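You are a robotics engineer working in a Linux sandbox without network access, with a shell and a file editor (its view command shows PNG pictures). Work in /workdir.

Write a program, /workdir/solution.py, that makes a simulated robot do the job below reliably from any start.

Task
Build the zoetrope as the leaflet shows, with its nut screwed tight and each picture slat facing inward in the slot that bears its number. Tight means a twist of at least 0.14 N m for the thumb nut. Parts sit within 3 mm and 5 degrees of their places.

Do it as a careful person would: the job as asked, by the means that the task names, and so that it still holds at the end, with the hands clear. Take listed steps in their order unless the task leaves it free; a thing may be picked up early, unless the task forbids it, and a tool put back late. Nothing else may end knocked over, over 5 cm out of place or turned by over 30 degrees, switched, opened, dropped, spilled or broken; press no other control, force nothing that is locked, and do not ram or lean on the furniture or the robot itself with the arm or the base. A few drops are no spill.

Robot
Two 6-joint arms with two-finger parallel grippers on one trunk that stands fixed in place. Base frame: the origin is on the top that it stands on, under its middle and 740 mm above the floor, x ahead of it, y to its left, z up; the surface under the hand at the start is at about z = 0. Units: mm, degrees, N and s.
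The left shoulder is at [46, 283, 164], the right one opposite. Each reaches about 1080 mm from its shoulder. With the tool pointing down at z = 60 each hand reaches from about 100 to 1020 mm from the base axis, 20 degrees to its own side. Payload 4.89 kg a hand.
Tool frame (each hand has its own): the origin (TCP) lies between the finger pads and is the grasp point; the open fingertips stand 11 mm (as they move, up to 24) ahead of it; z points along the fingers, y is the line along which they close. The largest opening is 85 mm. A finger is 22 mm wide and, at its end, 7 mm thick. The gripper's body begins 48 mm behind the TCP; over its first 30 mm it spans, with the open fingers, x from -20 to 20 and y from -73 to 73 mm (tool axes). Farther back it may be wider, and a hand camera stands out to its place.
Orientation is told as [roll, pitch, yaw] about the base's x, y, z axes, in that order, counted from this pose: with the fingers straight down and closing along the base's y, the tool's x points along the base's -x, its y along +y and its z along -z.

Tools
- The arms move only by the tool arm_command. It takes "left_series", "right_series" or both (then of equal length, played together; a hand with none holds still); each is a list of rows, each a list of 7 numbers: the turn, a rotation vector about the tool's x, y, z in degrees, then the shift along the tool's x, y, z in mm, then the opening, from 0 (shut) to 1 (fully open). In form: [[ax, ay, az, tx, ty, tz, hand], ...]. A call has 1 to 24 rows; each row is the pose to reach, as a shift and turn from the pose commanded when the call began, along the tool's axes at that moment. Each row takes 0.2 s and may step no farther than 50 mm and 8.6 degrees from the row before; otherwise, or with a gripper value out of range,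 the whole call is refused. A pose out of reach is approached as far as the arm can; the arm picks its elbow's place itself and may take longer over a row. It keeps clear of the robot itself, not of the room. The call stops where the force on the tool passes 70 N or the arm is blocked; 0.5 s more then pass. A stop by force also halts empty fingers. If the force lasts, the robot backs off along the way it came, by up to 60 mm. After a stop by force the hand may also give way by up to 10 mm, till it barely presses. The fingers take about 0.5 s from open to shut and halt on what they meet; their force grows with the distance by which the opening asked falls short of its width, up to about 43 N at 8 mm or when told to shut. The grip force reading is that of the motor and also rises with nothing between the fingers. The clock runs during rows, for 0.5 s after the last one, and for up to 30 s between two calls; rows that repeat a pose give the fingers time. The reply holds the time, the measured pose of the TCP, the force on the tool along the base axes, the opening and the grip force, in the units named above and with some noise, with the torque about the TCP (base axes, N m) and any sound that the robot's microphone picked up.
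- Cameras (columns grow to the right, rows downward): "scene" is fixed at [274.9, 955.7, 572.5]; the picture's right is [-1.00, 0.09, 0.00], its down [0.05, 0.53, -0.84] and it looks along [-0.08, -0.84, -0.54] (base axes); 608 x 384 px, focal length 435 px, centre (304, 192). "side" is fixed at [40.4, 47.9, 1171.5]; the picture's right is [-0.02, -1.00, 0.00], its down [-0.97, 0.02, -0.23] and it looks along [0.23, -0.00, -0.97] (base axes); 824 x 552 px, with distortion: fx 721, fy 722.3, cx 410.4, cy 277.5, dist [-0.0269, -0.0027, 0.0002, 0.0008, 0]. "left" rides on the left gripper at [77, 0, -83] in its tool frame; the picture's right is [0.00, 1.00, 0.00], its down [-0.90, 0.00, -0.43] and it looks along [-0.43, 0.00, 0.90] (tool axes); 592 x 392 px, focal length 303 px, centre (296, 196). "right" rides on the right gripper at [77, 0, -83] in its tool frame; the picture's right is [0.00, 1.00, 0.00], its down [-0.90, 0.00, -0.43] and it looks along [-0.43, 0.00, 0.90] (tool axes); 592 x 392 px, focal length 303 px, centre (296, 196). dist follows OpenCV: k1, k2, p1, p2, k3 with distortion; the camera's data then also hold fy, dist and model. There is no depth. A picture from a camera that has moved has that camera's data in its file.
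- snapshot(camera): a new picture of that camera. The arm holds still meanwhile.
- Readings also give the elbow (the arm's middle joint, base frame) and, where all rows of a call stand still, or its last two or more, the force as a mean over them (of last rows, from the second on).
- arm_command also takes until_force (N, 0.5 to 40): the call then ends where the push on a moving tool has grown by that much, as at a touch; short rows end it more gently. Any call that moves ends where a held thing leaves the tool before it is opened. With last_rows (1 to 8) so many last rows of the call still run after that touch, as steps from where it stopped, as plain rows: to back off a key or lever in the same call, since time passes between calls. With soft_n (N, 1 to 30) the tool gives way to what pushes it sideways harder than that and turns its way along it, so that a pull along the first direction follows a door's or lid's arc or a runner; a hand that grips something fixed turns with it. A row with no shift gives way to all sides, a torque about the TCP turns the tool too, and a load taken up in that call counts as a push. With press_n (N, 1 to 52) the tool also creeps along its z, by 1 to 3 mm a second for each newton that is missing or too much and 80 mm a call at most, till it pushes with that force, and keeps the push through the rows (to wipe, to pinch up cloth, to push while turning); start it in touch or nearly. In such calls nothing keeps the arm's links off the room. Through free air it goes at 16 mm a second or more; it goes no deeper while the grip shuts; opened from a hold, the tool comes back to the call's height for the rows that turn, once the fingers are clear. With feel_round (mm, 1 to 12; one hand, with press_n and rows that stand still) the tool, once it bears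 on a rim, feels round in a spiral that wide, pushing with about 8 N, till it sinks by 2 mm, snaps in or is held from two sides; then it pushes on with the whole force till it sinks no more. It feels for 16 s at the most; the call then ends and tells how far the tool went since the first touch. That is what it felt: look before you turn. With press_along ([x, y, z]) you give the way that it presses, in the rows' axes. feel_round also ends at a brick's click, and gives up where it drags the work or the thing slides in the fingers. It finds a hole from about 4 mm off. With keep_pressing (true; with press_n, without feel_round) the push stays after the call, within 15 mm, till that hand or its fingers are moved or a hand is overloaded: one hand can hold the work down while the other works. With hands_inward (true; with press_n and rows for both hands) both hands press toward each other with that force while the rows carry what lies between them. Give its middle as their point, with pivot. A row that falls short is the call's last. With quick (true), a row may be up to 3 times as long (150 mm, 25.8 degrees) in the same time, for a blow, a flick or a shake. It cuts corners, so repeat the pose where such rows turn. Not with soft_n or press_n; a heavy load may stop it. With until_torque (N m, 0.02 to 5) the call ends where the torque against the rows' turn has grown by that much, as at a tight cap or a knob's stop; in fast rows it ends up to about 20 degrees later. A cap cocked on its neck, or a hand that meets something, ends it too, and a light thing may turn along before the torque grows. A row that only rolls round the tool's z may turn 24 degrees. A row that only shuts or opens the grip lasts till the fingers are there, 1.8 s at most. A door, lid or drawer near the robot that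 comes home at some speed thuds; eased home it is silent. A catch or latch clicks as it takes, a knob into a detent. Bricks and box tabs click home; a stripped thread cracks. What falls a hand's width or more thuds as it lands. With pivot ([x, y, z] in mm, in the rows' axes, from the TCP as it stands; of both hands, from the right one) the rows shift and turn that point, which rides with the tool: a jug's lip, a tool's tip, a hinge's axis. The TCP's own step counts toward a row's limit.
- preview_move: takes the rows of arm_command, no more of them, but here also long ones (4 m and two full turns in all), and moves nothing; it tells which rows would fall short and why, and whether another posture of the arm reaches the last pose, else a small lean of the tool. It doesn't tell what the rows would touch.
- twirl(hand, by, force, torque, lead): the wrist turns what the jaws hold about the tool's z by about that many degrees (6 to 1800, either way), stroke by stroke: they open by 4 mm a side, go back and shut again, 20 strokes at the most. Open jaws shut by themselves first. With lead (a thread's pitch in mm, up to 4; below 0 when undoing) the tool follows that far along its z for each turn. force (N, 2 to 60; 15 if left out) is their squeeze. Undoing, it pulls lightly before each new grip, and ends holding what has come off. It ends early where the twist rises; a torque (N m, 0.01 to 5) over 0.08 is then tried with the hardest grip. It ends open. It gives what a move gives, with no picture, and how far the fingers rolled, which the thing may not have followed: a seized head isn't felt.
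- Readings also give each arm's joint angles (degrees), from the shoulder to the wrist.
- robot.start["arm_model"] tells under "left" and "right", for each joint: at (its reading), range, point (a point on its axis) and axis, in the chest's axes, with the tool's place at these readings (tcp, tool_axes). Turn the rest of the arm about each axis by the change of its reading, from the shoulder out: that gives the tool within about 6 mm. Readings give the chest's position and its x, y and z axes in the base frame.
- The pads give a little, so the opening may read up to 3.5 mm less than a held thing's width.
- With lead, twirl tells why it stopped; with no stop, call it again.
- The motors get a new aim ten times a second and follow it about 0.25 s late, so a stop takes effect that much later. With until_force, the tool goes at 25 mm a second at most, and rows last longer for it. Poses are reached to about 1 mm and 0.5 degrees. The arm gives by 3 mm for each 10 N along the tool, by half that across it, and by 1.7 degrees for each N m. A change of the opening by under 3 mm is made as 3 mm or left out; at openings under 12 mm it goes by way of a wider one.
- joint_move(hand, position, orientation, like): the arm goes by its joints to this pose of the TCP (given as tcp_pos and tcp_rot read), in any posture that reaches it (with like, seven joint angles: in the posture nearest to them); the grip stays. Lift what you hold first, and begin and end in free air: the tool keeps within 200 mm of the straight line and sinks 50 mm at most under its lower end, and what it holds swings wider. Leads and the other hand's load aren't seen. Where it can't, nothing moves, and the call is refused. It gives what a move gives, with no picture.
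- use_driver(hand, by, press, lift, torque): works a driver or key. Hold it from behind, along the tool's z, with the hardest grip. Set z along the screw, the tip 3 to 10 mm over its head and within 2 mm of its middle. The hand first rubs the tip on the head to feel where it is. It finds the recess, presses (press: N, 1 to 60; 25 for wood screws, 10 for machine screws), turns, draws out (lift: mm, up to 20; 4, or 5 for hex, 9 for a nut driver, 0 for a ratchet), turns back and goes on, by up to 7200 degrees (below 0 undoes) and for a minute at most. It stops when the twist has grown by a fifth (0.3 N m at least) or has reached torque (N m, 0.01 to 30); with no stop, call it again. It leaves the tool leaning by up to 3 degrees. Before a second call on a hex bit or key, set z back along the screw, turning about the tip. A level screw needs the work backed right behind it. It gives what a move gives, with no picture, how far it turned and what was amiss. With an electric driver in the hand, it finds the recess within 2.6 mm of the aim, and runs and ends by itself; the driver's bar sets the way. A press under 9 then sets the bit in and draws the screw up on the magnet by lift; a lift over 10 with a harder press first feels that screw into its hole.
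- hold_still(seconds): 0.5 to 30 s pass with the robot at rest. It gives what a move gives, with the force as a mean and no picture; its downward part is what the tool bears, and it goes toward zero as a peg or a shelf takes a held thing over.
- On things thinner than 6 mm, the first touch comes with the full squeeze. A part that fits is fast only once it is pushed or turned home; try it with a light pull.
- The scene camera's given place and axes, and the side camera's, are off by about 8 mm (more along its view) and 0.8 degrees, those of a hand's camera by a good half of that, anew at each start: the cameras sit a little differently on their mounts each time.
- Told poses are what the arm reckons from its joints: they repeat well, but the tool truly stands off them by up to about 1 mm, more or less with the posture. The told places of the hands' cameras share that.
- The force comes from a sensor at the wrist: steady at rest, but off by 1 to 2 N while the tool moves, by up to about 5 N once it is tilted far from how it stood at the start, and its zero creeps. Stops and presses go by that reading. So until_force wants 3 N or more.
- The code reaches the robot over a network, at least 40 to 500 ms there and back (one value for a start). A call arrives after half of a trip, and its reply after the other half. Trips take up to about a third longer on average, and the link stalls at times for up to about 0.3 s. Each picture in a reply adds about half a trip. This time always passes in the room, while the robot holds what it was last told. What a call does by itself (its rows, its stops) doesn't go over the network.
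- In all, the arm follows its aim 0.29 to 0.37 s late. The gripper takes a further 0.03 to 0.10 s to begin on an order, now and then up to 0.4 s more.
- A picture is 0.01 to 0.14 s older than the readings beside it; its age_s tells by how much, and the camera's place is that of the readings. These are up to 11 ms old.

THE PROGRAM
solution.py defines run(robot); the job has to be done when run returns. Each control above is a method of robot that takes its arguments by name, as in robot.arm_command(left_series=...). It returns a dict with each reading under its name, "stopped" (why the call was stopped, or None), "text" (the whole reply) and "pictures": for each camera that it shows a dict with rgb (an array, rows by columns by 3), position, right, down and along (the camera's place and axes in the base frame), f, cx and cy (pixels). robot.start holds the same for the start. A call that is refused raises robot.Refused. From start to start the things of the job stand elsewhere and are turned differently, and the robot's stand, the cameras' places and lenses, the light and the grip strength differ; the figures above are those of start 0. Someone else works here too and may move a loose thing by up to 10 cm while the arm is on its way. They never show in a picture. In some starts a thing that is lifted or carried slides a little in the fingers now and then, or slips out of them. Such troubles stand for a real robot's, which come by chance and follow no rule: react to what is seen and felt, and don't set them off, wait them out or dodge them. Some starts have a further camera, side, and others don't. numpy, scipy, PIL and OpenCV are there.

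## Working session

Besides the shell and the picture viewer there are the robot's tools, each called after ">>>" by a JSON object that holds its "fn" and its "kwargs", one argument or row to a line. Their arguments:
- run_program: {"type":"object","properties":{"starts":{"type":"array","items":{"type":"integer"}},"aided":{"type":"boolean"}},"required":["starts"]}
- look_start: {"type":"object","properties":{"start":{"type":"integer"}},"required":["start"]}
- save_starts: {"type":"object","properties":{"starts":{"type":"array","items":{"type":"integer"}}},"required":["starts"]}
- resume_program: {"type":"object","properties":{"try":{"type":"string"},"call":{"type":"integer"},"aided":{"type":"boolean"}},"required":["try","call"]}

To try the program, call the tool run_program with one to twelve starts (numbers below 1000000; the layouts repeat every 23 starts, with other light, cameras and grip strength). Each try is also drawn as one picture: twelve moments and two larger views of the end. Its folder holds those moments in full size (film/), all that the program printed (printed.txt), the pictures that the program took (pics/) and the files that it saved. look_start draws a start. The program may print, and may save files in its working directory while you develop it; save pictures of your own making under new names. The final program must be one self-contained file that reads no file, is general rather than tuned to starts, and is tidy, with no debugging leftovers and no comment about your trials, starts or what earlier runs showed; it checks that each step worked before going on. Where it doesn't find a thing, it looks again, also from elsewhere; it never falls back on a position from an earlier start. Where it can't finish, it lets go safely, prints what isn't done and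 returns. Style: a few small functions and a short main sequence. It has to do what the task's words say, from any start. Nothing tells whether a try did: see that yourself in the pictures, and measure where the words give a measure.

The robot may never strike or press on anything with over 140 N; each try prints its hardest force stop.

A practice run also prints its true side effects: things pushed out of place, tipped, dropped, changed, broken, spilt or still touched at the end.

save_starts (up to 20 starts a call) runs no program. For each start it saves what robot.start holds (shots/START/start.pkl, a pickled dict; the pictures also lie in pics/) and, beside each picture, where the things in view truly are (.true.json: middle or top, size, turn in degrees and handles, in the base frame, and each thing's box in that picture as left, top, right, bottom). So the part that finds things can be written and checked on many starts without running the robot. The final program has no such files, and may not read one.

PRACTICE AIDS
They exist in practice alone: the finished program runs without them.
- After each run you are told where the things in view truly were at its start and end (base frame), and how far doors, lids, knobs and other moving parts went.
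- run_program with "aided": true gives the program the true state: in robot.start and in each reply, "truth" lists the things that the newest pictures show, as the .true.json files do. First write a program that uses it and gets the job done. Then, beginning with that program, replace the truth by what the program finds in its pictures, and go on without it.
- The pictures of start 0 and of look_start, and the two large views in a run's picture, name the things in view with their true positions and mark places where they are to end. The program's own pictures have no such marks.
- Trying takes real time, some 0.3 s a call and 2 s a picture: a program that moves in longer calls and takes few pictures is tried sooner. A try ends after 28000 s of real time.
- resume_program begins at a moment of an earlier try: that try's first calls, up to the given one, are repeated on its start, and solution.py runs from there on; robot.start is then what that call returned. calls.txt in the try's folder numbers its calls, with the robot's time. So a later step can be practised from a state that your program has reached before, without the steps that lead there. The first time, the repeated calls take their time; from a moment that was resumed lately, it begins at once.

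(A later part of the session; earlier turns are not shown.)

```bash
cd /workdir && cat src/p4*.py src/p5*.py
```

```text
# ---------------------------------------------------------------- moving

def waypoints(start, poses, step, turn):
    """Poses along straight lines, no more than step (mm) and turn (degrees) apart."""
    path = []
    for pose in poses:
        change = pose - start
        count = int(max(1, np.ceil(norm(change[:3]) / step), np.ceil(np.abs(change[3:]).sum() / turn)))
        path += [start + change * (k + 1) / count for k in range(count)]
        start = pose
    return path


class Hand:
    """One arm with its gripper and camera. Both hands share the newest readings, and a list of where loads slipped."""

    def __init__(self, robot, side, readings, slips):
        self.robot, self.side, self.readings, self.slips = robot, side, readings, slips
        self.sign = 1 if side == "left" else -1
        self.base = np.array([60, 420 * self.sign, 164])
        self.rest = np.array([520, 350, 380, 0, 0, 0] if side == "left" else [450, -300, 380, 0, 0, 0], float)
        self.mount, self.calibrated = np.eye(4), False  # how the camera sits off its usual place
        self.gap = 85  # the opening asked for
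        self.load = self.grip = None  # what it holds, and that thing's frame in the tool's

    def read(self, name):
        return self.readings[f"{self.side}_{name}"]

    def pose(self):
        """The measured pose; its yaw counts whole turns as the last joint does."""
        roll, pitch, yaw = self.read("tcp_rot")
        joints = self.read("joint angles")
        turned_to = self.sign * (joints[6] - joints[0])
        return np.array([*self.read("tcp_pos"), turned_to + wrap(yaw - turned_to), pitch, roll])

    def tool(self):
        return tool_frame(self.pose())

    def heading(self, tool):
        """Where the arm points, seen from above, with the tool in that frame."""
        x, y, _ = carry(tool, np.array([0, 0, -242])) - self.base
        return np.degrees(np.arctan2(y, x) + self.sign * np.arcsin(127 / max(np.hypot(x, y), 127)))

    def pose_for(self, tool):
        """The pose of a tool frame, with the yaw that the last joint can take."""
        yaw, pitch, roll = Rotation.from_matrix((tool @ DOWN)[:3, :3]).as_euler("ZYX", degrees=True)
        heading = self.heading(tool)
        return np.array([*tool[:3, 3], heading + wrap(yaw - heading), pitch, roll])

    def twist(self, pose):
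        return abs(pose[3] - self.heading(tool_frame(pose)))

    def width(self):
        """The widest that the fingers will stand on the next move."""
        return max(self.gap, self.read("finger_gap"))

    def solids(self, pose, gap):
        tool = tool_frame(pose)
        shoulder = frame(*self.base, self.heading(tool) - 90 * self.sign, 90)
        return placed(tool, fingers(gap) + HAND_BODY), placed(shoulder, [SHOULDER])

    def rows(self, origin, path):
        rows = [np.zeros(7)]
        for pose in path:
            step = inv(tool_frame(origin)) @ tool_frame(pose)
            turn = Rotation.from_matrix(step[:3, :3]).as_rotvec(degrees=True)
            if norm(turn - rows[-1][:3]) > 180:  # the same turn, counted on past half a turn
                turn -= 360 * turn / norm(turn)
            rows.append(np.r_[turn, step[:3, 3], self.gap / 85])
        return {f"{self.side}_series": [row.tolist() for row in rows[1:]]}

    def call(self, control, **arguments):
        reply = getattr(self.robot, control)(**arguments)
        self.readings.update(reply)
        return reply["stopped"]

    def reaches(self, poses):
        rows = self.rows(self.pose(), waypoints(self.pose(), poses, 400, 80))
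        return "every row is in reach" in self.robot.preview_move(**rows)["text"]

    def move(self, *poses, step=45):
        """Through free air, a step (mm) to a row; anything else is trouble."""
        origin = self.pose()
        path = waypoints(origin, poses, step, 8.4)
        for part in (path[first:first + 20] for first in range(0, len(path), 20)):
            stopped = self.call("arm_command", **self.rows(origin, part))
            origin = part[-1]
            self.check_load()
            if stopped:
                raise Trouble(f"the {self.side} arm stopped: {stopped}")
        if np.abs(self.pose() - poses[-1]).max() > 5:
            raise Trouble(f"the {self.side} arm fell short of its aim")

    def feel(self, pose, force, step=10):
        """Slowly toward a pose; True if it touched something on the way."""
        stopped = self.call("arm_command", **self.rows(self.pose(), waypoints(self.pose(), [pose], step, 4)), until_force=force)
        note("feel", self.side, self.pose() - pose, self.read("ft_force"), stopped)
        self.check_load()
        return bool(stopped)

    def stay(self, **manner):
        return self.call("arm_command", **self.rows(self.pose(), [self.pose()] * 3), **manner)

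    def set_gap(self, gap):
        self.gap = gap
        self.stay()

    def release(self, gap):
        self.load = self.grip = None
        self.set_gap(gap)

    def holds(self, name):
        return abs(self.read("finger_gap") - GRIPS[kind_of(name)].width) < 2.5

    def check_load(self):
        if self.load and not self.holds(self.load):
            name, self.load = self.load, None
            self.slips.append(self.tool())
            raise Trouble(f"the {kind_of(name)} slipped out of the fingers")


# ---------------------------------------------------------------- the bench: where things are, and how to get there

Grip = namedtuple("Grip", "width opening")  # the fingers' gap when they hold it, and when they pass it
GRIPS = {"collar": Grip(35, 52), "nut": Grip(29.5, 44), "drum": Grip(27.5, 48), "hoop": Grip(16.5, 40),
         "slat": Grip(4, 20), "stray": Grip(35.5, 47)}
ROUGH = dict(EDGES, foot=EDGES["foot"][::3], drum=DRUM_OUTLINE, hoop=EDGES["hoop"][::2])
LOOKOUTS = {"left": [(420, 300, 380, 0, 25), (330, 90, 330, 0, 25), (360, 330, 350, -70, 20), (300, 60, 300, -150, 10)],
            "right": [(420, -170, 380, 0, 25), (330, 50, 330, 0, 25), (360, -280, 350, 70, 20), (300, 0, 300, 150, 10)]}


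class Bench:
    def __init__(self, robot):
        self.robot = robot
        readings, self.slips = dict(robot.start), []
        self.hands = self.left, self.right = [Hand(robot, side, readings, self.slips) for side in ("left", "right")]
        self.things = {}  # name: frame; of a thing in a hand, where it was taken from
        self.built = []  # the parts that are put together
        self.missing = None  # the slat that is not in its rack

    def put(self, name, matrix):
        """Notes where a thing is; what is built moves as one."""
        if name in self.built:
            shift = matrix @ inv(self.things[name])
            self.things.update({part: shift @ self.things[part] for part in self.built})
        self.things[name] = matrix

    def holder(self, name):
        return next((hand for hand in self.hands if hand.load == name), None)

    def standing(self, ignore=()):
        return [(kind_of(name), matrix) for name, matrix in self.things.items()
                if name not in (*ignore, self.missing) and not self.holder(name)]

    def other(self, hand):
        return self.right if hand is self.left else self.left

    def surfaces(self, ignore=()):
        return np.vstack([[9999, 0, 0]] + [carry(matrix, SURFACE[kind]) for kind, matrix in self.standing(ignore)])

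    def fixtures(self):
        """What else to keep clear of; where a stray lies on the leaflet's side, that side begins beyond it."""
        beyond = carry(self.things.get("stray", np.eye(4)), SURFACE["stray"])[:, 0].max() - LEAFLET_SIDE[0, 0]
        return np.vstack([FIXTURES, LEAFLET_SIDE + [max(beyond, 0), 0, 0]])

    def clearance(self, hand, poses, gap, ignore=()):
        """The least room that the hand, its load and the arm's shoulder have at these poses."""
        things = self.surfaces(ignore)
        everything = np.vstack([things, self.fixtures()])
        least = np.inf
        for pose in poses:
            body, shoulder = hand.solids(pose, gap)
            body += placed(tool_frame(pose) @ hand.grip, SOLID[kind_of(hand.load)]) if hand.load else []
            near = np.vstack([[9999, 0, 0], everything[norm(everything - pose[:3], axis=1) < 260]])
            least = min(least, distance(shoulder[0], things), *(distance(solid, near) for solid in body))
        return least

    def route(self, hand, target):
        """Up, across and down: the lowest way with room to spare, or None."""
        start, best = hand.pose(), None
        for lift in range(0, 300, 25):
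            height = max(start[2], target[2]) + lift
            ends = [raised(pose, height - pose[2]) for pose in (start, target)]
            room = self.clearance(hand, [ends[0]] + waypoints(ends[0], ends[1:], 20, 15), hand.width())
            if best is None or room > best[0] + 3:
                best = room, ends
            if room > 22 or height > 330:
                break
        if best[0] > 3:
            return [end for end, pose in zip(best[1], (start, target)) if end[2] > pose[2] + 1] + [target]

    def go(self, hand, target):
        way = self.route(hand, target)
        if way is None:
            raise Trouble(f"there is no clear way for the {hand.side} hand")
        hand.move(*way)

    def park(self, hand):
        if norm(hand.pose()[:3] - hand.rest[:3]) > 10:
            self.go(hand, np.r_[hand.rest[:4], hand.pose()[4:] if hand.load else (0, 0)])

    def make_way(self, hand):
        if self.other(hand).load != "stray":
            self.park(self.other(hand))

    def travel(self, hand, target):
        self.make_way(hand)
        self.go(hand, target)

    def choose(self, options, room, what):
        """The cheapest of (cost, hand, poses, ...) that has room and is in reach; tight ones count as dearer."""
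        queue = [(option[0], k, None, option) for k, option in enumerate(options)
                 if all(option[1].twist(pose) < 166 for pose in option[2])]
        heapq.heapify(queue)
        while queue:
            cost, k, space, option = heapq.heappop(queue)
            hand, poses = option[1:3]
            if space is None:
                space = room(*option[1:])
                if space > 2:
                    heapq.heappush(queue, (cost + 3 * max(0, 12 - space), k, space, option))
                continue
            self.make_way(hand)
            if self.route(hand, raised(poses[0], 100)) and hand.reaches([raised(poses[0], 100), *poses]):
                note("chose", what, hand.side, poses[0], "cost", cost, "room", space)
                return option[1:]
            note("unreachable", hand.side, poses)
        raise Trouble(f"there is no way to {what}")

    def look(self, hand):
        picture = self.robot.snapshot(camera=hand.side)["pictures"][hand.side]
        return View(hand, picture, [placed(matrix, SOLID[kind])[0] for kind, matrix in self.standing() if kind == "slat"])

    def look_from(self, hand, poses):
        """A picture from the first of these poses that will do."""
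        options = [(5 * k, hand, [hand.pose_for(tool_frame(pose))]) for k, pose in enumerate(poses)]
        _, (pose,) = self.choose(options, lambda hand, poses: self.clearance(hand, poses, hand.width()), "get a view")
        self.travel(hand, pose)
        return self.look(hand)

    def measure(self, view, name, span=40):
        """Updates a thing's frame from a picture, if it shows near where it was; tells whether it did."""
        kind, found = kind_of(name), self.things[name]
        if kind == "slat":
            found, support = fit([view.unscreened()], slat_edges(name), found, [5, 5, 0, 0, 0, 0])
        else:
            found = search(view, ROUGH[kind], found, (span, span), 3)[1]
            found = search(view, ROUGH[kind], found, (3, 3), 1)[1]
            if kind == "drum":
                found = number_drum(view, search(view, EDGES[kind], found, (2, 2), 2, range(-14, 16, 2))[1])
            freedom = [20, 20, 0 if view.hand.calibrated else 10, 10 * (kind == "drum"), 0, 0]
            found, support = fit([view], EDGES[kind], found, freedom, 6 if view.hand.calibrated else 20)
            found[2, 3] = self.things[name][2, 3]
        note("measure", name, view.hand.side, found, "support", support, "moved", apart(found, self.things[name]))
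        if support > .4:
            self.put(name, found)
        return support > .4

    def spot(self, view, name):
        """Looks for a thing all over the table in one picture; tells whether it is there."""
        kind, built = kind_of(name), name in self.built
        taken = [(matrix, SOLID[other][0]) for other, matrix in self.standing(self.built if built else [name])
                 if other in ("drum", "rack", "foot")]

        def allowed(points):
            free = (points[:, 0] < 520) & (np.abs(points[:, 1]) < 680)
            for matrix, (_, half, radius) in taken:
                local = np.abs(carry(inv(matrix), points)[:, :2])
                free &= norm(local, axis=1) > radius if radius else (local > half[:2]).any(1)
            return free & (np.sign(points[:, 1] - 85) == view.hand.sign if kind == "rack" else True)

        step = {"collar": 3, "nut": 4, "rack": 6}.get(kind, 5)
        middle = frame(290, view.eye()[1], self.things[name][2, 3] if built else 0)
        score, found = search(view, ROUGH[kind], middle, (250, 420), step, range(-20, 21, 5) if kind == "rack" else (0,), allowed)
        note("spot", name, view.hand.side, found, score)
        if score > {"collar": .72, "nut": .8}.get(kind, .6):
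            self.put(name, found)
            return True
        return False

    def find(self, name, hands):
        """Looks for a thing from one lookout after another."""
        if kind_of(name) == "slat":
            self.missing = name
            raise Trouble(f"slat {name} is not in its rack")
        for poses in zip(*(LOOKOUTS[hand.side] for hand in hands)):
            for hand, pose in zip(hands, poses):
                if self.spot(self.look_from(hand, [np.r_[pose, 0]]), name):
                    return
        raise Trouble(f"the {name} is nowhere to be seen")

    def nearest_hands(self, name, loads=()):
        """The hands that are free or hold one of these loads, the one on the thing's side first."""
        side = self.things[name][1, 3] - 40
        return sorted((hand for hand in self.hands if hand.load in (None, *loads)), key=lambda hand: -hand.sign * side)

    def inspect(self, hand, name, viewpoints):
        """Measures a thing from close by, searching for it if it is no longer there; returns the picture."""
        for _ in range(3):
            before = self.things[name]
            view = self.look_from(hand, viewpoints(before))
            if not self.measure(view, name):
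                self.find(name, sorted(self.nearest_hands(name, ["nut"]), key=lambda other: other is not hand))
            elif apart(before, self.things[name]) < 25:
                return view
        raise Trouble(f"the {name} can't be made out")
```

```bash
cd /workdir && sed -n 1,330p src/p6*.py
```

```text
# ---------------------------------------------------------------- getting to know the cameras and the parts

def above(height, yaw, aside=0):
    """Viewpoints over a thing: about that yaw first, then others."""
    return lambda thing: [np.r_[carry(frame(*thing[:2, 3], height, yaw + turn), np.array([0, aside, 0])), yaw + turn, 0, 0]
                          for turn in (0, 25, -25, 60, -60, 120, -120)]


def calibrate(bench, hand, name, height):
    """Finds how the hand's camera sits, by seeing one thing from all round and from two heights."""
    for _ in range(3):
        middle = hand.heading(bench.things[name] @ frame(z=height) @ DOWN)
        views, places = [], []
        for turn, lift, aside in ((-110, 0, 0), (0, 0, 0), (110, 0, 0), (55, 130, -110), (-55, 130, 110)):
            views.append(bench.inspect(hand, name, above(height + lift, middle + turn, aside)))
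            places.append(bench.things[name])
        start = places[1].copy()
        start[:3, 3] = np.mean([place[:3, 3] for place in places[:3]], 0)
        found, support = fit(views, EDGES[name], start, ON_TABLE * [1, 1, 1, name == "drum", 1, 1], 20, tune=True)
        each = [fit([view], EDGES[name], found, [5, 5, 0, 0, 0, 0])[0] for view in views]
        note("calibrate", hand.side, name, found, hand.mount, support, [apart(place, found) for place in each])
        if support > .6 and max(apart(place, found) for place in each) < 1.5:
            hand.calibrated = True
            return bench.put(name, found)
    raise Trouble(f"the {hand.side} camera's views of the {name} don't agree")


def read_rack(bench, hand):
    """The frame and band colour of each slat in the hand's rack."""
    name = f"{hand.side} rack"
    rack, yaw = bench.things[name], yaw_of(bench.things[name])
    views = [bench.look_from(hand, [np.r_[carry(rack, np.array([x, -hand.sign * y, 165])), yaw, 0, 0] for y in ys]).unscreened()
             for x, ys in ((-95, (25, 50, 0)), (5, (0, 10)))]
    rack = search(views[0], RACK_FRONT, rack, (30, 10), 2, (-3, -1.5, 0, 1.5, 3))[1]
    rack, support = fit(views, RACK_FRONT, rack, ON_TABLE)
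    slats = [rack @ place for place in RACK_SLOTS]
    colours = [band_colour(views[k > 1], slat) for k, slat in enumerate(slats)]
    note("rack", rack, support)
    if support < .3 or any(colour is None for colour in colours):
        raise Trouble(f"the slats in the {name} can't be read")
    bench.put(name, rack)
    return list(zip(slats, colours))


def survey(bench):
    bench.things.clear()
    for hand in bench.hands:
        hand.move(np.r_[hand.pose()[:2], 380, hand.pose()[3:]])
    for hand, names in ((bench.right, ("right rack", "hoop")), (bench.left, ("left rack", "drum", "foot", "collar", "nut"))):
        view = bench.look_from(hand, [np.r_[LOOKOUTS[hand.side][0], 0]])
        for name in names:
            if not bench.spot(view, name):
                bench.find(name, [hand] if "rack" in name else bench.hands)
        bench.things.update({n: bench.things[names[0]] @ place for n, place in enumerate(RACK_SLOTS, 4 - 3 * hand.sign)})
    slats = []
    for hand in bench.hands:
        calibrate(bench, hand, "foot", 150)
        slats += read_rack(bench, hand)
    costs = np.array([unlikeness(colour) for _, colour in slats])
    for k, index in zip(*linear_sum_assignment(costs)):
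        if costs[k, index] > .6:
            raise Trouble("a slat's colour fits no number")
        bench.put(int(index) + 1, slats[k][0])
    bench.built.append("foot")


# ---------------------------------------------------------------- picking up

def grasps(name):
    """(cost, the tool's frame in the thing's) for the ways to take hold of it."""
    def tool(z, pitch=0, back=0):
        return frame(z=z, pitch=pitch) @ frame(z=back) @ DOWN

    kind, turns = kind_of(name), range(0, 360, 15)
    if kind == "slat":
        return [(abs(pitch), frame(yaw=yaw) @ frame(z=72) @ tool(0, pitch, 15)) for yaw in (90, -90) for pitch in (0, 10, 20, -10, 30)]
    if kind == "stray":
        return [(pitch + abs(x), frame(x, yaw=yaw) @ tool(11 * np.sin(np.radians(pitch)) - 2.5, pitch, finger_tip(47)))
                for x in (0, 12, -12) for yaw in (0, 180) for pitch in (0, 15, 30)]
    if kind == "drum":
        return [(abs(pitch - 30) / 2, frame(yaw=yaw) @ frame(pitch / 6) @ tool(z, pitch))
                for yaw in turns for pitch, z in ((15, 33), (25, 33), (35, 33), (45, 32))]
    if kind == "hoop":
        return [(0, frame(yaw=yaw) @ frame(88.5, yaw=side) @ tool(25.5)) for yaw in turns for side in (90, -90)]
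    return [(3 * abs(pitch), frame(yaw=yaw) @ frame(pitch / 3.5) @ tool(27 if pitch else 24.5, pitch))
            for yaw in turns for pitch in (0, 15, -15, 30, -30)]


def room_to_grasp(bench, name, hand, poses):
    lifts = (9 if name == "stray" else 0, 15, 35, 60, 100)  # the fingertips touch what a stray lies on
    return bench.clearance(hand, [raised(pose, lift) for pose in poses for lift in lifts], GRIPS[kind_of(name)].opening, [name])


def plan_grasp(bench, name, hands, *places):
    """The hand and the grasp that serve for a thing at each of these places."""
    options = []
    for rank, hand in enumerate(hands):
        for cost, grasp in grasps(name):
            poses = [hand.pose_for(place @ grasp) for place in places]
            options.append((cost + 40 * rank + hand.twist(poses[0]) / 15, hand, poses, grasp))
    hand, _, grasp = bench.choose(options, lambda hand, poses, _: room_to_grasp(bench, name, hand, poses), f"take the {kind_of(name)}")
    hand.gap = GRIPS[kind_of(name)].opening
    return hand, grasp


def viewpoints(hand, name, grasp):
    """From where to measure a thing that is about to be taken."""
    if kind_of(name) == "slat":
        return lambda slat: [hand.pose_for(slat @ frame(x, y, z) @ DOWN)
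                             for x, z in ((-10, 145), (5, 160), (20, 190)) for y in (0, -35, 35, -70, 70)]
    return lambda thing: [raised(hand.pose_for(thing @ grasp), lift) for lift in (90, 120, 160, 200)]


def reach_for(bench, hand, name, pose):
    """Brings the open fingers down on both sides of a thing."""
    bench.travel(hand, raised(pose, 50))
    hand.move(raised(pose, 38 if kind_of(name) == "slat" else 26))
    if hand.feel(pose, 8) and hand.pose()[2] > pose[2] + (5.5 if name == "stray" else 3):
        raise Trouble(f"the fingers met something on their way to the {kind_of(name)}")


def close_on(hand, name, thing, grasp):
    hand.set_gap(27 if name == "stray" else 0)
    note("closed", name, hand.read("finger_gap"), hand.read("grasp_force"), hand.read("ft_force"))
    if not hand.holds(name):
        hand.release(GRIPS[kind_of(name)].opening)
        raise Trouble(f"the fingers missed the {kind_of(name)}")
    # The fingers centre the thing along their line; across it, it lies as it was found.
    hand.load, hand.grip = name, inv(grasp)
    hand.grip[[0, 2], 3] = (inv(hand.tool()) @ thing)[[0, 2], 3]


def pick_up(bench, hand, name, place, grasp):
    reach_for(bench, hand, name, hand.pose_for(place @ grasp))
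    if name == "stray":
        hand.move(raised(hand.pose(), 2.2))  # the fingertips reach further as they shut
    note("before closing", hand.pose(), hand.read("ft_force"))
    close_on(hand, name, place, grasp)
    note("pic", bench.look(hand) and "closed")
    hand.move(raised(hand.pose(), 55))
    note("pic", bench.look(hand) and "lifted")
    return hand


def take(bench, name, hands=None, targets=()):
    """Picks a thing up, unless it is held already, and returns the hand that holds it."""
    if bench.holder(name):
        return bench.holder(name)
    for _ in range(3):
        planned = bench.things[name]
        hand, grasp = plan_grasp(bench, name, hands or bench.nearest_hands(name), planned, *targets)
        bench.inspect(hand, name, viewpoints(hand, name, grasp))
        if apart(planned, bench.things[name]) < 8 and abs(wrap(yaw_of(planned) - yaw_of(bench.things[name]))) < 5:
            return pick_up(bench, hand, name, bench.things[name], grasp)
    raise Trouble(f"the {kind_of(name)} doesn't stay in its place")


def check_grip(hand, view):
    """Measures anew how the drum or the hoop lies in the fingers."""
    view = view.unscreened()
    freedom = [5, 5, 5, 5 * (hand.load == "drum"), 5, 5]
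    found, support = fit([view], EDGES[hand.load], view.tool @ hand.grip, freedom, 14)
    note("grip", hand.load, hand.grip, "seen", inv(view.tool) @ found, support)
    if support > .35:
        hand.grip = inv(view.tool) @ found


# ---------------------------------------------------------------- putting in place

SPINDLE_TIP, COLLAR_SEAT, DRUM_SEAT, NUT_START, HOOP_SEAT, SLOT_DEPTH = 100, 50, 64, 98, 149, 14
ROUND_PROBES = [(0, 0)] + [(r * np.cos(a), r * np.sin(a)) for r, n in ((1.6, 6), (3.2, 10)) for a in np.arange(n) * 2 * np.pi / n]
SLOT_PROBES = [(0, 0), (1.5, 0), (-1.5, 0), (0, 0), (0, 2), (0, -2), (1.5, 2), (-1.5, 2), (1.5, -2), (-1.5, -2)]


def on_spindle(bench, height):
    return frame(*bench.things["foot"][:2, 3], height)


def bring(bench, hand, target, lift, shun=()):
    """Carries a round part to a height over its place, turned as suits the arm and with the fingers away from some slats.

    Returns that turn.
    """
    turns = [frame(yaw=yaw) for yaw in range(0, 360, 15)]
    options = [(abs(pose[3] - hand.pose()[3]) / 10 + hand.twist(pose) / 20, hand, [pose], turn)
               for turn in turns for pose in [hand.pose_for(target @ turn @ inv(hand.grip))]
               if all(norm(pose[:2] - bench.things[number][:2, 3]) > 36 for number in shun)]
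    _, (pose,), turn = bench.choose(
        options, lambda hand, poses, _: bench.clearance(hand, [poses[0], raised(poses[0], lift)], GRIPS[hand.load].opening, bench.built),
        f"put the {hand.load} on")
    bench.travel(hand, raised(pose, lift))
    return turn


def confirm(bench, hand, name):
    """Measures the foot or the drum from where the hand is, and has it searched for if it is gone; returns the picture."""
    view = bench.look(hand)
    if not bench.measure(view, name, 9):
        looker = bench.nearest_hands(name, ["nut"])[0]
        bench.inspect(looker, name, above(280, 0))
        raise Trouble(f"the {name} was not where it had been")
    return view


def lower(hand, target, rim, probes, force):
    """Lowers the load into its place; where it stands on the rim, that far up, tries beside it."""
    sunk = max(rim - 12, 7)  # a load that has slid in the fingers meets both rim and seat early
    for x, y in probes:
        pose = hand.pose_for(target @ frame(x, y) @ inv(hand.grip))
        hand.move(raised(pose, max(rim + 3, hand.pose()[2] - pose[2] - 5)))
        hand.feel(pose, force)
        short = hand.pose()[2] - pose[2]
        if 5 < rim - short < sunk:
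            hand.feel(raised(hand.pose(), -short), 3 * force)
            short = hand.pose()[2] - pose[2]
        note("lower", hand.load, (x, y), "short", short)
        if rim - short > sunk:
            return
        rim = max(rim, short)
        hand.move(raised(hand.pose(), rim - short + 4))
    raise Trouble(f"the {kind_of(hand.load)} won't go into its place")


def let_go(bench, hand, place, lift=45):
    name = hand.load
    hand.release(GRIPS[kind_of(name)].opening)
    bench.put(name, place)
    hand.move(raised(hand.pose(), lift))


def build_in(bench, hand, place, lift=45):
    name = hand.load
    try:
        let_go(bench, hand, place, lift)
    finally:
        bench.built.append(name)


def lower_to_table(bench, hand, lie=np.eye(4)):
    """Brings the load down, lying so, where the table has room; returns its frame there."""
    wanted = -150 if hand.load == "nut" else 200 * hand.sign
    yaw = yaw_of(hand.tool() @ hand.grip) - hand.pose()[3]
    options = [(np.hypot(x - 300, y - wanted) / 10, hand, [hand.pose_for(place @ inv(hand.grip))], place)
               for x in range(160, 430, 20) for y in range(-460, 620, 20) for place in [frame(x, y, 0, yaw) @ lie]]
    _, (pose,), place = bench.choose(options, lambda hand, poses, _: bench.clearance(
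        hand, [poses[0], raised(poses[0], 50)], max(GRIPS[kind_of(hand.load)].opening, 47)) - 10, "put it down")
    bench.travel(hand, raised(pose, 25))
    hand.feel(pose, 5)
    return place


def lower_to_rack(bench, hand):
    """Brings a slat back into its slot, or at least down onto the rack; returns its frame there."""
    place = bench.things[hand.load]
    bench.travel(hand, raised(hand.pose_for(place @ inv(hand.grip)), 40))
    try:
        lower(hand, place, SLOT_DEPTH, SLOT_PROBES, 3)
    except Trouble:
        if not hand.load:
            raise
        hand.feel(raised(hand.pose(), -20), 3)
    return place


def set_down(bench, hand):
    let_go(bench, hand, (lower_to_rack if kind_of(hand.load) == "slat" else lower_to_table)(bench, hand))


# ---------------------------------------------------------------- a slat that has fallen over

def find_tipped(bench, number):
    """The slat's frame, if it has only tipped onto an edge beside its slot."""
    home, hand = bench.things[number], bench.nearest_hands(number)[0]
    views = [bench.look_from(hand, above(height, yaw_of(home))(home @ frame(x))).unscreened()
             for x, height in ((-10, 150), (-40, 210))]
    tipped, support = see_tipped(views, number, home)
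    note("found stray", tipped @ frame(z=47.5), "tipped", support)
    return tipped if support > .57 else None


def lift_tipped(bench, number, tipped):
    """Picks it up by its faces, clear of a neighbour that it leans on."""
    hand = bench.nearest_hands(number)[0]
    options = [(abs(z - 48) + abs(pitch), hand, [hand.pose_for(point @ frame(yaw=turn, pitch=pitch) @ frame(z=15) @ DOWN)])
               for z in range(24, 73, 8) for point in [frame(*carry(tipped, np.array([0, 0, z])), yaw_of(tipped))]
               for turn in (90, -90) for pitch in (0, 15, -15)]
    _, (pose,) = bench.choose(options, lambda hand, poses: min(
        room_to_grasp(bench, number, hand, poses), bench.clearance(hand, poses, 0)), "lift the slat")
    hand.gap = GRIPS["slat"].opening
    pick_up(bench, hand, number, tipped, inv(tipped) @ tool_frame(pose))


def lay_flat(bench, hand):
    """Leans the lifted slat on the table, so that it sinks flat as the fingers leave it."""
    slat = hand.tool() @ hand.grip
    lie = frame(pitch=25) @ frame(yaw=-yaw_of(slat)) @ slat
    points = carry(lie, SURFACE["slat"])
    bench.things["stray"] = lower_to_table(bench, hand, frame(*-points.mean(0)[:2], -points[:, 2].min()) @ lie)
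    hand.release(60)
    hand.move(raised(hand.pose(), 55))


def find_stray(bench, number):
    """Looks where the slat slipped, where it was last seen and round its rack; tells whether it lies face up."""
    rack = bench.things["left rack" if bench.things[number][1, 3] > 85 else "right rack"]
    places = [*bench.slips[-1:], bench.things.pop("stray", bench.things[number]), rack, frame(0, 170 * np.sign(rack[1, 3])) @ rack]
    for _ in range(6):
        place = places.pop(0)
        hand = bench.left if place[1, 3] > bench.things["drum"][1, 3] else bench.right
        over = frame(max(place[0, 3], 200), np.clip(place[1, 3], -340, 340))
        views = [bench.look_from(hand, above(230, hand.heading(over @ DOWN) + turn)(over)) for turn in (-110, 0, 110)]
        for view in views:
            view.hidden |= view.mask(placed(bench.things["drum"], SOLID["drum"]))
        support, stray, face_up = see_stray(views, number, place)
        note("found stray", stray, face_up, support)
        if support > .6 and norm((stray - place)[:2, 3]) < 80:
            roll = np.degrees(stray[2, 1])  # a slat is too narrow to show a small one
            bench.things["stray"] = stray @ frame(roll=-roll if abs(roll) < 7 else 0)
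            bench.slips.clear()
            return face_up
        if support > .6:
            places.insert(0, stray)
        if not places:
            break
    bench.missing = None
    raise Trouble(f"slat {number} is nowhere to be seen")


def room_to_pinch(bench, hand, stray):
    poses = [hand.pose_for(stray @ grasp) for _, grasp in grasps("stray")]
```

```bash
cd /workdir && sed -n 331,640p src/p6*.py; cat src/p7*.py src/debug.py drops.py
```

```text
    return max((room_to_grasp(bench, "stray", hand, [pose]) for pose in poses
                if hand.twist(pose) < 166 and norm(pose[:2] - hand.base[:2]) > 200), default=0)


def ways_out(bench, hand):
    """The shifts by which the stray can slide to where there is room to pinch it."""
    stray, things = bench.things["stray"], np.vstack([bench.surfaces(["stray"]), bench.fixtures()])
    for reach, turn in product((30, 60, 90), range(0, 360, 30)):
        shift = reach * frame(yaw=turn)[:3, 0]
        rooms = [distance(placed(frame(*shift * k / 6) @ stray, [STRAY_SWEEP])[0], things) for k in range(7)]
        if min(rooms) > min(rooms[0], 2) - 1 and room_to_pinch(bench, hand, frame(*shift) @ stray) > 7:
            yield shift


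def drag_out(bench, hand):
    """Slides the stray out of a tight spot, under the tips of the shut fingers."""
    top = carry(bench.things["stray"], np.array([0, 0, 3]))
    starts = [hand.pose_for(frame(*top, yaw, pitch) @ frame(-11 * (pitch > 0), 0, finger_tip(0)) @ DOWN)
              for yaw in range(0, 360, 15) for pitch in (0, 20, 40)]
    options = [(norm(shift) / 3 + start[4] / 2 + hand.twist(start) / 15, hand, [start, start + [*shift, 0, 0, 0]])
               for shift in ways_out(bench, hand) for start in starts]
    _, (start, end) = bench.choose(options, lambda hand, poses: bench.clearance(
        hand, [raised(pose, lift) for pose in (*poses, np.mean(poses, 0)) for lift in (6, 40, 80)], 0, ["stray"]), "free the slat")
    hand.gap = 0
    reach_for(bench, hand, "stray", start)
    path = waypoints(hand.pose(), [hand.pose() + end - start], 6, 8)
    hand.call("arm_command", **hand.rows(hand.pose(), path), press_n=5, press_along=(-hand.tool()[2, :3]).tolist())
    note("dragged", end - start, hand.pose() - end, hand.read("ft_force"))
    bench.things["stray"] = frame(*(end - start)[:3]) @ bench.things["stray"]
    hand.move(raised(hand.pose(), 55))


def offer(bench, giver, number, face_up):
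    """Holds one end of the stray out to the other hand, well beside the drum.

    Returns the slat's frame and that hand's grasp, if this end is the top.
    """
    taker = bench.other(giver)
    lean = np.degrees(np.arccos(-giver.grip[2, 0])) / 2  # of both hands, away from each other
    options = [(turn + cost, giver, [giver.pose_for(stray @ inv(giver.grip))])
               for cost, aside in ((0, 230), (20, 180), (100, -230)) for turn in (0, 15, 30, 45) for stray in [frame(
                   340, bench.things["drum"][1, 3] + aside * giver.sign, 85 + 2 * lean, -(90 + turn) * giver.sign, lean - 90)]]
    _, (pose,) = bench.choose(options, lambda hand, poses: bench.clearance(hand, poses, hand.gap), "hand the slat over")
    bench.go(giver, pose)
    slat = giver.tool() @ giver.grip @ LYING @ frame(yaw=0 if face_up else 180)
    _, grasp = plan_grasp(bench, number, [taker], slat, bench.things["drum"] @ slot(number))
    bench.go(taker, taker.pose_for(slat @ frame(0 if face_up else -90, 0, 125) @ grasp))
    return (slat, grasp) if face_up or band_hue([bench.look(taker).unscreened()], slat, number) > .25 else None


def hand_over(bench, giver, number, face_up):
    taker = bench.other(giver)
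    offered = offer(bench, giver, number, face_up)
    if not offered:
        giver.grip = giver.grip @ frame(yaw=180)
        offered = offer(bench, giver, number, face_up)
    if not offered:
        raise Trouble(f"slat {number} doesn't show in the fingers")
    slat, grasp = offered
    taker.move(*(taker.pose_for(slat @ frame(z=z) @ grasp) for z in (110, 42)))
    taker.feel(taker.pose_for(slat @ grasp), 5)
    close_on(taker, number, slat, grasp)
    giver.release(60)
    del bench.things["stray"]
    bench.missing = None
    giver.move(giver.pose_for(giver.tool() @ frame(z=-60)))
    bench.park(giver)


def take_stray(bench, number):
    """One hand picks the fallen slat up by its long edges, and the other takes it from there by its top."""
    face_up = find_stray(bench, number)
    hands = bench.nearest_hands("stray")
    if room_to_pinch(bench, hands[0], bench.things["stray"]) < 4:
        drag_out(bench, hands[0])
        face_up = find_stray(bench, number)
    giver, grasp = plan_grasp(bench, "stray", hands, bench.things["stray"])
    hand_over(bench, pick_up(bench, giver, "stray", bench.things["stray"], grasp), number, face_up)


def rescue(bench, number):
    """Gets a slat that has fallen over into a hand again, by its top."""
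    if bench.holder("stray"):
        bench.park(bench.other(bench.holder("stray")))
        set_down(bench, bench.holder("stray"))
    if "stray" not in bench.things and not bench.holder(number):
        tipped = find_tipped(bench, number)
        if tipped is not None:
            lift_tipped(bench, number, tipped)
    if bench.holder(number):
        lay_flat(bench, bench.holder(number))
    take_stray(bench, number)


# ---------------------------------------------------------------- the leaflet's steps

def thread_on(bench, hand, seat, turn):
    """Lowers the collar or the drum over the spindle until it rests on its seat, and lets go."""
    target = on_spindle(bench, seat) @ turn
    lower(hand, target, SPINDLE_TIP - seat, ROUND_PROBES, 5)
    if not hand.feel(raised(hand.pose(), -4), 5) and not hand.feel(raised(hand.pose(), -8), 5):
        raise Trouble(f"the {hand.load} finds no seat")
    return target


def mount_collar(bench):
    hand = take(bench, "collar", [bench.left, bench.right])
    turn = bring(bench, hand, on_spindle(bench, COLLAR_SEAT), 65)
    confirm(bench, hand, "foot")
    target = thread_on(bench, hand, COLLAR_SEAT, turn)
    confirm(bench, hand, "foot")
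    if apart(target, on_spindle(bench, COLLAR_SEAT)) > 4:
        raise Trouble("the collar is beside the spindle")
    build_in(bench, hand, on_spindle(bench, COLLAR_SEAT), 70)


def hold_nut(bench):
    """Gets the nut into the right hand, square to the fingers."""
    for _ in range(3):
        hand = take(bench, "nut", [hand for hand in (bench.right, bench.left) if not hand.load])
        if hand is bench.right and abs(hand.grip[2, 2]) > .995:
            return hand
        set_down(bench, hand)
    raise Trouble("the nut can't be taken squarely")


def mount_drum(bench):
    bench.inspect(bench.nearest_hands("drum", ["nut"])[0], "foot", above(150, 0))
    hand = take(bench, "drum", [bench.left])
    turn = bring(bench, hand, on_spindle(bench, DRUM_SEAT), 55)
    check_grip(hand, bench.look(hand))
    build_in(bench, hand, thread_on(bench, hand, DRUM_SEAT, turn), 70)


def start_nut(bench):
    """Sets the nut on the spindle's tip so that it has found the thread."""
    hand = hold_nut(bench)
    turn = bring(bench, hand, on_spindle(bench, NUT_START), 25)
    confirm(bench, hand, "drum")
    for x, y in ROUND_PROBES[:7]:
        pose = hand.pose_for(on_spindle(bench, NUT_START) @ turn @ frame(x, y) @ inv(hand.grip))
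        hand.move(raised(pose, 14))
        if not hand.feel(raised(pose, -6), 4):
            raise Trouble("the nut misses the spindle")
        felt = hand.stay(press_n=8, feel_round=3)
        note("nut felt", (x, y), hand.pose() - pose)
        if "two sides" in str(felt):
            hand.load = None
            bench.put("nut", hand.tool() @ hand.grip)
            return bench.built.append("nut")
        hand.move(raised(hand.pose(), 10))
        confirm(bench, hand, "drum")
    raise Trouble("the nut doesn't find the thread")


def tighten_nut(bench):
    hand = bench.right
    start = hand.pose_for(bench.things["nut"] @ inv(hand.grip))
    if hand.pose()[2] > start[2] + 5:
        hand.set_gap(GRIPS["nut"].opening)
        reach_for(bench, hand, "nut", start)
    for _ in range(7):
        stopped = hand.call("twirl", hand=hand.side, by=720, lead=1.25, force=20, torque=.2)
        note("twirl", hand.pose() - start, stopped)
        if "torque asked for" in str(stopped) and abs(hand.readings["fingers rolled"]) < 20:
            hand.set_gap(GRIPS["nut"].opening)
            return hand.move(raised(hand.pose(), 50))
    raise Trouble("the nut doesn't get tight")


def tune_cameras(bench):
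    for hand in bench.hands:
        calibrate(bench, hand, "drum", 180)


def set_slat(bench, number):
    if bench.missing:
        rescue(bench, number)
    hand = take(bench, number, targets=[bench.things["drum"] @ slot(number)])
    bench.travel(hand, raised(hand.pose_for(bench.things["drum"] @ slot(number) @ inv(hand.grip)), SLOT_DEPTH + 25))
    confirm(bench, hand, "drum")
    target = bench.things["drum"] @ slot(number)
    try:
        lower(hand, target, SLOT_DEPTH, SLOT_PROBES, 3)
    except Trouble:
        if hand.load:  # it may have turned in the fingers, and is best taken anew
            set_down(bench, hand)
        raise
    build_in(bench, hand, target)


def overhead_views(bench, hand):
    """Two pictures straight down the drum's axis, between the open fingers."""
    hand.gap, views = 85, []
    for turn in (-45, 45):
        eye = on_spindle(bench, 345)
        yaw = hand.heading(eye @ DOWN) + turn
        tools = [eye @ frame(yaw=yaw + more, pitch=25) @ DOWN @ frame(*-CAMERA[:3, 3]) for more in (0, 20, -20, 180)]
        views.append(bench.look_from(hand, [hand.pose_for(tool) for tool in tools]))
    return views


def seen_leans(view, slat, number):
    """The leans (degrees outward) at which the slat's band has an edge in the picture."""
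    edges = band_edge(against_cream(number), 20)
    fits = [fit([view], edges, slat @ frame(pitch=lean), [0, 0, 0, 0, 5, 0], 4) for lean in (-4, -2, 0, 2, 4)]
    return [np.degrees((inv(slat) @ found)[0, 2]) for found, support in fits if support > .6]


def slat_leans(bench, views):
    """Checks that each slat shows its picture in its own slot; tells by how many degrees each leans outward."""
    seen = {number: [] for number in range(1, 13)}
    for view in views:
        bench.measure(view, "drum", 9)
        for number in seen:
            seen[number] += seen_leans(view.unscreened(), bench.things[number], number)
    for number in seen:
        if not seen[number]:
            raise Trouble(f"slat {number} doesn't show in its slot")
    note("leans", [min(leans) for leans in seen.values()])
    return {number: min(leans) for number, leans in seen.items()}  # any greater one is the band's upper edge


def push_upright(bench, number, side):
    """Eases a slat's top back with one finger's pad; side is 1 if it leans outward and -1 if inward."""
    hand, grasp = plan_grasp(bench, number, bench.nearest_hands("drum"), bench.things[number])
    hand.gap = 30
    top = bench.things[number] @ frame(z=22)
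    reach_for(bench, hand, number, hand.pose_for(top @ grasp))
    play = (hand.read("finger_gap") - GRIPS["slat"].width) / 2
    near, upright, clear = (hand.pose_for(top @ frame(side * (room - play)) @ grasp) for room in (9, .3, 4))
    hand.move(near)
    hand.move(upright, upright, upright, step=1.5)
    note("push", number, side, side * (inv(top) @ hand.tool() @ inv(grasp))[0, 3] + play, hand.side)
    hand.move(clear, raised(clear, 30))


def straighten_slats(bench):
    """A slat can tip in the play of its slot, and then stands in the hoop's way. Returns those that still lean."""
    for done in range(12):
        leans = slat_leans(bench, overhead_views(bench, bench.nearest_hands("drum")[0]))
        leaning = [number for number, lean in leans.items() if not -1.8 < lean < 1.1]
        if max(leans.values()) < 1.1 and len(leaning) <= done // 2 or done == 11:
            return leaning
        for number in leaning:
            push_upright(bench, number, np.sign(leans[number]))


def mount_hoop(bench):
    if bench.things["hoop"][2, 3] > DRUM_SEAT:
        take(bench, "hoop")
    leaning = straighten_slats(bench)
    hand = take(bench, "hoop")
    turn = bring(bench, hand, on_spindle(bench, HOOP_SEAT), 35, leaning)
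    check_grip(hand, confirm(bench, hand, "drum"))
    grip, seat = hand.grip, on_spindle(bench, HOOP_SEAT) @ turn
    pose = hand.pose_for(seat @ inv(grip))
    hand.move(raised(pose, 22))
    hand.feel(pose, 3, step=1.2)
    check_grip(hand, bench.look(hand))
    note("hoop", hand.tool() @ hand.grip, seat)
    if apart(hand.tool() @ hand.grip, seat) > 4 or tilt_of(inv(grip) @ hand.grip) > 3:
        raise Trouble("the hoop doesn't go over the slats")
    let_go(bench, hand, seat)
    see_hoop(bench, overhead_views(bench, hand))


def see_hoop(bench, views):
    """Checks that the hoop sits on the slats; tells how far it lies off their middle."""
    views, seat = [view.unscreened() for view in views], on_spindle(bench, HOOP_SEAT)
    hoop, support = fit(views, EDGES["hoop"], seat, [5, 5, 5, 0, 0, 0], 14)
    note("hoop seen", hoop, seat, support)
    if support < .4 or hoop[2, 3] > HOOP_SEAT + 3.5 or apart(hoop, seat) > 7:
        bench.put("hoop", fit(views, EDGES["hoop"], seat, [5, 5, 5, 0, 3, 3], 20)[0])
        raise Trouble("the hoop doesn't sit on the slats")
    return (hoop - seat)[:2, 3]


def squeeze(bench, number):
    """One finger reaches under the hoop and pushes a slat upright, while the other keeps the hoop in its place."""
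    def pose(hand, turn, gap, slack=.5):
        hoop_edge = bench.things[number] @ frame(11 + slack, 0, 99, pitch=-20)
        return hand.pose_for(hoop_edge @ frame(-gap / 2, 0, finger_tip(gap) - 14, turn) @ DOWN)

    options = [(40 * rank + hand.twist(start) / 15, hand, [start], turn) for rank, hand in enumerate(bench.nearest_hands("drum"))
               for turn in (90, -90) for start in [pose(hand, turn, 42, 6)]]
    hand, (start,), turn = bench.choose(
        options, lambda hand, poses, _: bench.clearance(hand, [poses[0], raised(poses[0], 30)], 42), f"reach slat {number}")
    hand.gap = 42
    reach_for(bench, hand, number, start)
    for gap in np.linspace(34, 18.3, 6):
        hand.gap = gap
        hand.move(pose(hand, turn, gap))
        note("squeeze", number, hand.gap, hand.read("finger_gap"), hand.pose() - pose(hand, turn, hand.gap), hand.read("ft_force"))
    hand.set_gap(40)
    hand.move(raised(hand.pose(), 50))


def true_up(bench):
    """Under the hoop a slat can only lean inward; the hoop itself may lie a little off the middle."""
    for limit in (1.5, 1.5, 2, 2, 2.5, 2.5, 3):
        views = overhead_views(bench, bench.nearest_hands("drum")[0])
        leaning = [number for number, lean in slat_leans(bench, views).items() if lean < -limit]
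        shift = see_hoop(bench, views)
        if not leaning and norm(shift) < limit:
            return
        for number in leaning or [max(range(1, 13), key=lambda number: bench.things[number][:2, 0] @ shift)]:
            squeeze(bench, number)
    raise Trouble("the slats don't stay upright")
# ---------------------------------------------------------------- the job

STEPS = [("finding the parts", survey), ("the collar", mount_collar),
         ("taking the nut before the drum overhangs it", hold_nut), ("the drum", mount_drum),
         ("starting the nut", start_nut), ("tightening the nut", tighten_nut), ("tuning the cameras", tune_cameras),
         *((f"slat {number}", partial(set_slat, number=number)) for number in (10, 11, 12, 1, 2, 3, 4, 5, 6, 7, 8, 9)),
         ("the hoop", mount_hoop), ("standing the slats upright", true_up)]


def back_off(bench):
    for hand in bench.hands:
        if hand.pose()[2] < 220:
            hand.feel(raised(hand.pose(), 40), 20)


def attempt(bench, step, tries=10):
    """Runs a step, anew after each trouble; returns the last trouble if it never works."""
    reason = None
    for _ in range(tries):
        try:
            if reason:
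                back_off(bench)
            step(bench)
            return None
        except (Trouble, bench.robot.Refused) as trouble:
            note("TROUBLE", trouble, [bench.look(hand) and 0 for hand in bench.hands])
            reason = trouble
    return reason


def clear_hands(bench):
    for hand in bench.hands:
        if hand.load:
            set_down(bench, hand)
    for hand in bench.hands:
        bench.park(hand)


def run(robot):
    bench = Bench(robot)
    for done, (what, step) in enumerate(STEPS):
        note("STEP", what)
        reason = attempt(bench, step)
        if reason:
            print(f"Stopped because {reason}. Not done:", ", ".join(what for what, _ in STEPS[done:]))
            break
    if attempt(bench, clear_hands):
        print("The hands could not be cleared.")


# ---- development only
import pickle, traceback, time
LOGF = None; PICS = []; CLOCK = [0]; TRUTH = {}; STATES = {}
def _fmt(a):
    if isinstance(a, np.ndarray) and a.shape == (4, 4):
        return "<" + _fmt(np.r_[a[:3, 3], Rotation.from_matrix(a[:3, :3]).as_euler("ZYX", degrees=True)]) + ">"
    if isinstance(a, (np.ndarray, list, tuple)): return "[" + " ".join(_fmt(x) for x in a) + "]"
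    if isinstance(a, (float, np.floating)): return f"{a:.2f}" if abs(a) < 10 else f"{a:.1f}"
    return str(a)
def note(*a):
    if a[0] == "found stray":
        a += ("TRUE", [(t["centre"], t["yaw"], t["tilt"]) for t in PICS[-1]["truth"] or [] if "slat" in t["name"] and t["centre"][2] < 110 and (abs(t["centre"][2] - 53) > 1.5 or t["tilt"] > 5)])
    LOGF.write(f"{CLOCK[0]:.0f} #{CLOCK[1]} " + " ".join(_fmt(x) for x in a) + "\n"); LOGF.flush()
def _inhand(o, always):
    for h in BENCH[0].hands:
        if h.load and o.get("truth") and h.grip is not None:
            est = h.tool() @ h.grip; k = kind_of(h.load); mid = carry(est, np.array([0, 0, {"slat": 47.5, "drum": 13, "collar": 7, "hoop": 10, "nut": 8, "foot": 50, "stray": 2}[k]]))
            ts = [t for t in o["truth"] if k.replace("stray", "slat") in t["name"].split()]
            if ts:
                t = min(ts, key=lambda t: norm(t["centre"] - mid)); d = h.tool()[:3, :3].T @ (t["centre"] - mid)
                bad = norm(d) > 2 or (k != "stray" and abs(t["tilt"] - tilt_of(est)) > 1.6)
                if bad or always: note("truth-in-hand" + ("!!" if bad else ""), h.load, d, "tilt", t["tilt"], tilt_of(est), "at", h.pose()[:3], "gap", h.read("finger_gap"))
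class Spy:
    def __init__(s, robot):
        s.robot = robot; s.start = robot.start; s.Refused = robot.Refused; s.state = dict(robot.start)
    def __getattr__(s, name):
        def call(**kw):
            o = getattr(s.robot, name)(**kw)
            CLOCK[1] += 1
            if "t" in o: CLOCK[0] = o["t"]
            if name == "snapshot":
                PICS.append(dict(call=CLOCK[1], side=kw["camera"], pic=o["pictures"][kw["camera"]], truth=o.get("truth"), tag="",
                                 state={k: v for k, v in s.state.items() if k not in ("pictures", "truth", "arm_model")},
                                 things=dict(BENCH[0].things), built=list(BENCH[0].built), hands={h.side: (h.mount.copy(), h.load, None if h.grip is None else h.grip.copy(), np.zeros(3)) for h in BENCH[0].hands}))
                _inhand(o, True)
            elif name != "preview_move":
                s.state.update(o)
                if BENCH: BENCH[0].left.readings.update(o); _inhand(o, False)
                extra = [l for l in o["text"].split("\n") if l and not l.startswith(("left", "right", "chest", "t:")) and not (l.startswith("stopped") and "touch" in l)]
                if extra and not ("until_force" in kw and len(extra) == 1 and o["stopped"]): note("reply", name, extra)
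            elif "every row" not in o["text"]: note("preview", o["text"][:200].replace("\n", " "))
            return o
        return call
BENCH = []
_init = Bench.__init__
def _spy_init(self, robot):
    _init(self, robot); BENCH[:] = [self]
Bench.__init__ = _spy_init
_run = run
def run(robot):
    global LOGF
    LOGF = open("log.txt", "w"); CLOCK[:] = [0, 0]; t = time.process_time()
    try: _run(Spy(robot))
    except Exception: print(traceback.format_exc()[-900:])
    finally:
        note("END cpu", time.process_time() - t)
        for p in PICS: p["pic"] = dict(p["pic"], rgb=cv2.imencode(".png", p["pic"]["rgb"])[1])
        pickle.dump(PICS, open("pics.pkl", "wb"))

# development only: lets some slats go just above the rack, to practise the recovery
RNG = []; DROPPED = set()
_pick_up = pick_up
def pick_up(bench, hand, name, place, grasp):
    if not RNG: RNG.append(np.random.default_rng(int(abs(bench.things["foot"][:2, 3]).sum() * 1000)))
    rng = RNG[0]
    if kind_of(name) != "slat" or name in DROPPED or rng.random() > .3:
        DROPPED.add(name)
        return _pick_up(bench, hand, name, place, grasp)
    DROPPED.add(name)
    reach_for(bench, hand, name, hand.pose_for(bench.things[name] @ grasp))
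    close_on(hand, name, bench.things[name], grasp)
    hand.move(raised(hand.pose(), 18))
    off = frame(rng.uniform(-4, 4), rng.uniform(-6, 6), rng.uniform(0, 12), rng.uniform(-4, 4), rng.uniform(-5, 5), rng.uniform(-6, 6))
    hand.move(hand.pose_for(bench.things[name] @ frame(z=18) @ off @ grasp))
    hand.load = None; hand.gap = 30
    hand.move(raised(hand.pose(), 5), raised(hand.pose(), 45), step=12)
    bench.slips.append(hand.tool()); hand.set_gap(30)
    o = hand.readings
    note("DROPPED", name, off, bench.things[name][:2, 3], [(t["centre"], t["yaw"], t["tilt"]) for t in o.get("truth", []) if "slat" in t["name"] and norm(t["centre"][:2] - bench.things[name][:2, 3]) < 150 and t["centre"][2] < 110 and (abs(t["centre"][2] - 53) > 1.5 or t["tilt"] > 5)])
    raise Trouble("let go")
STEPS[:] = STEPS[:-2]
```

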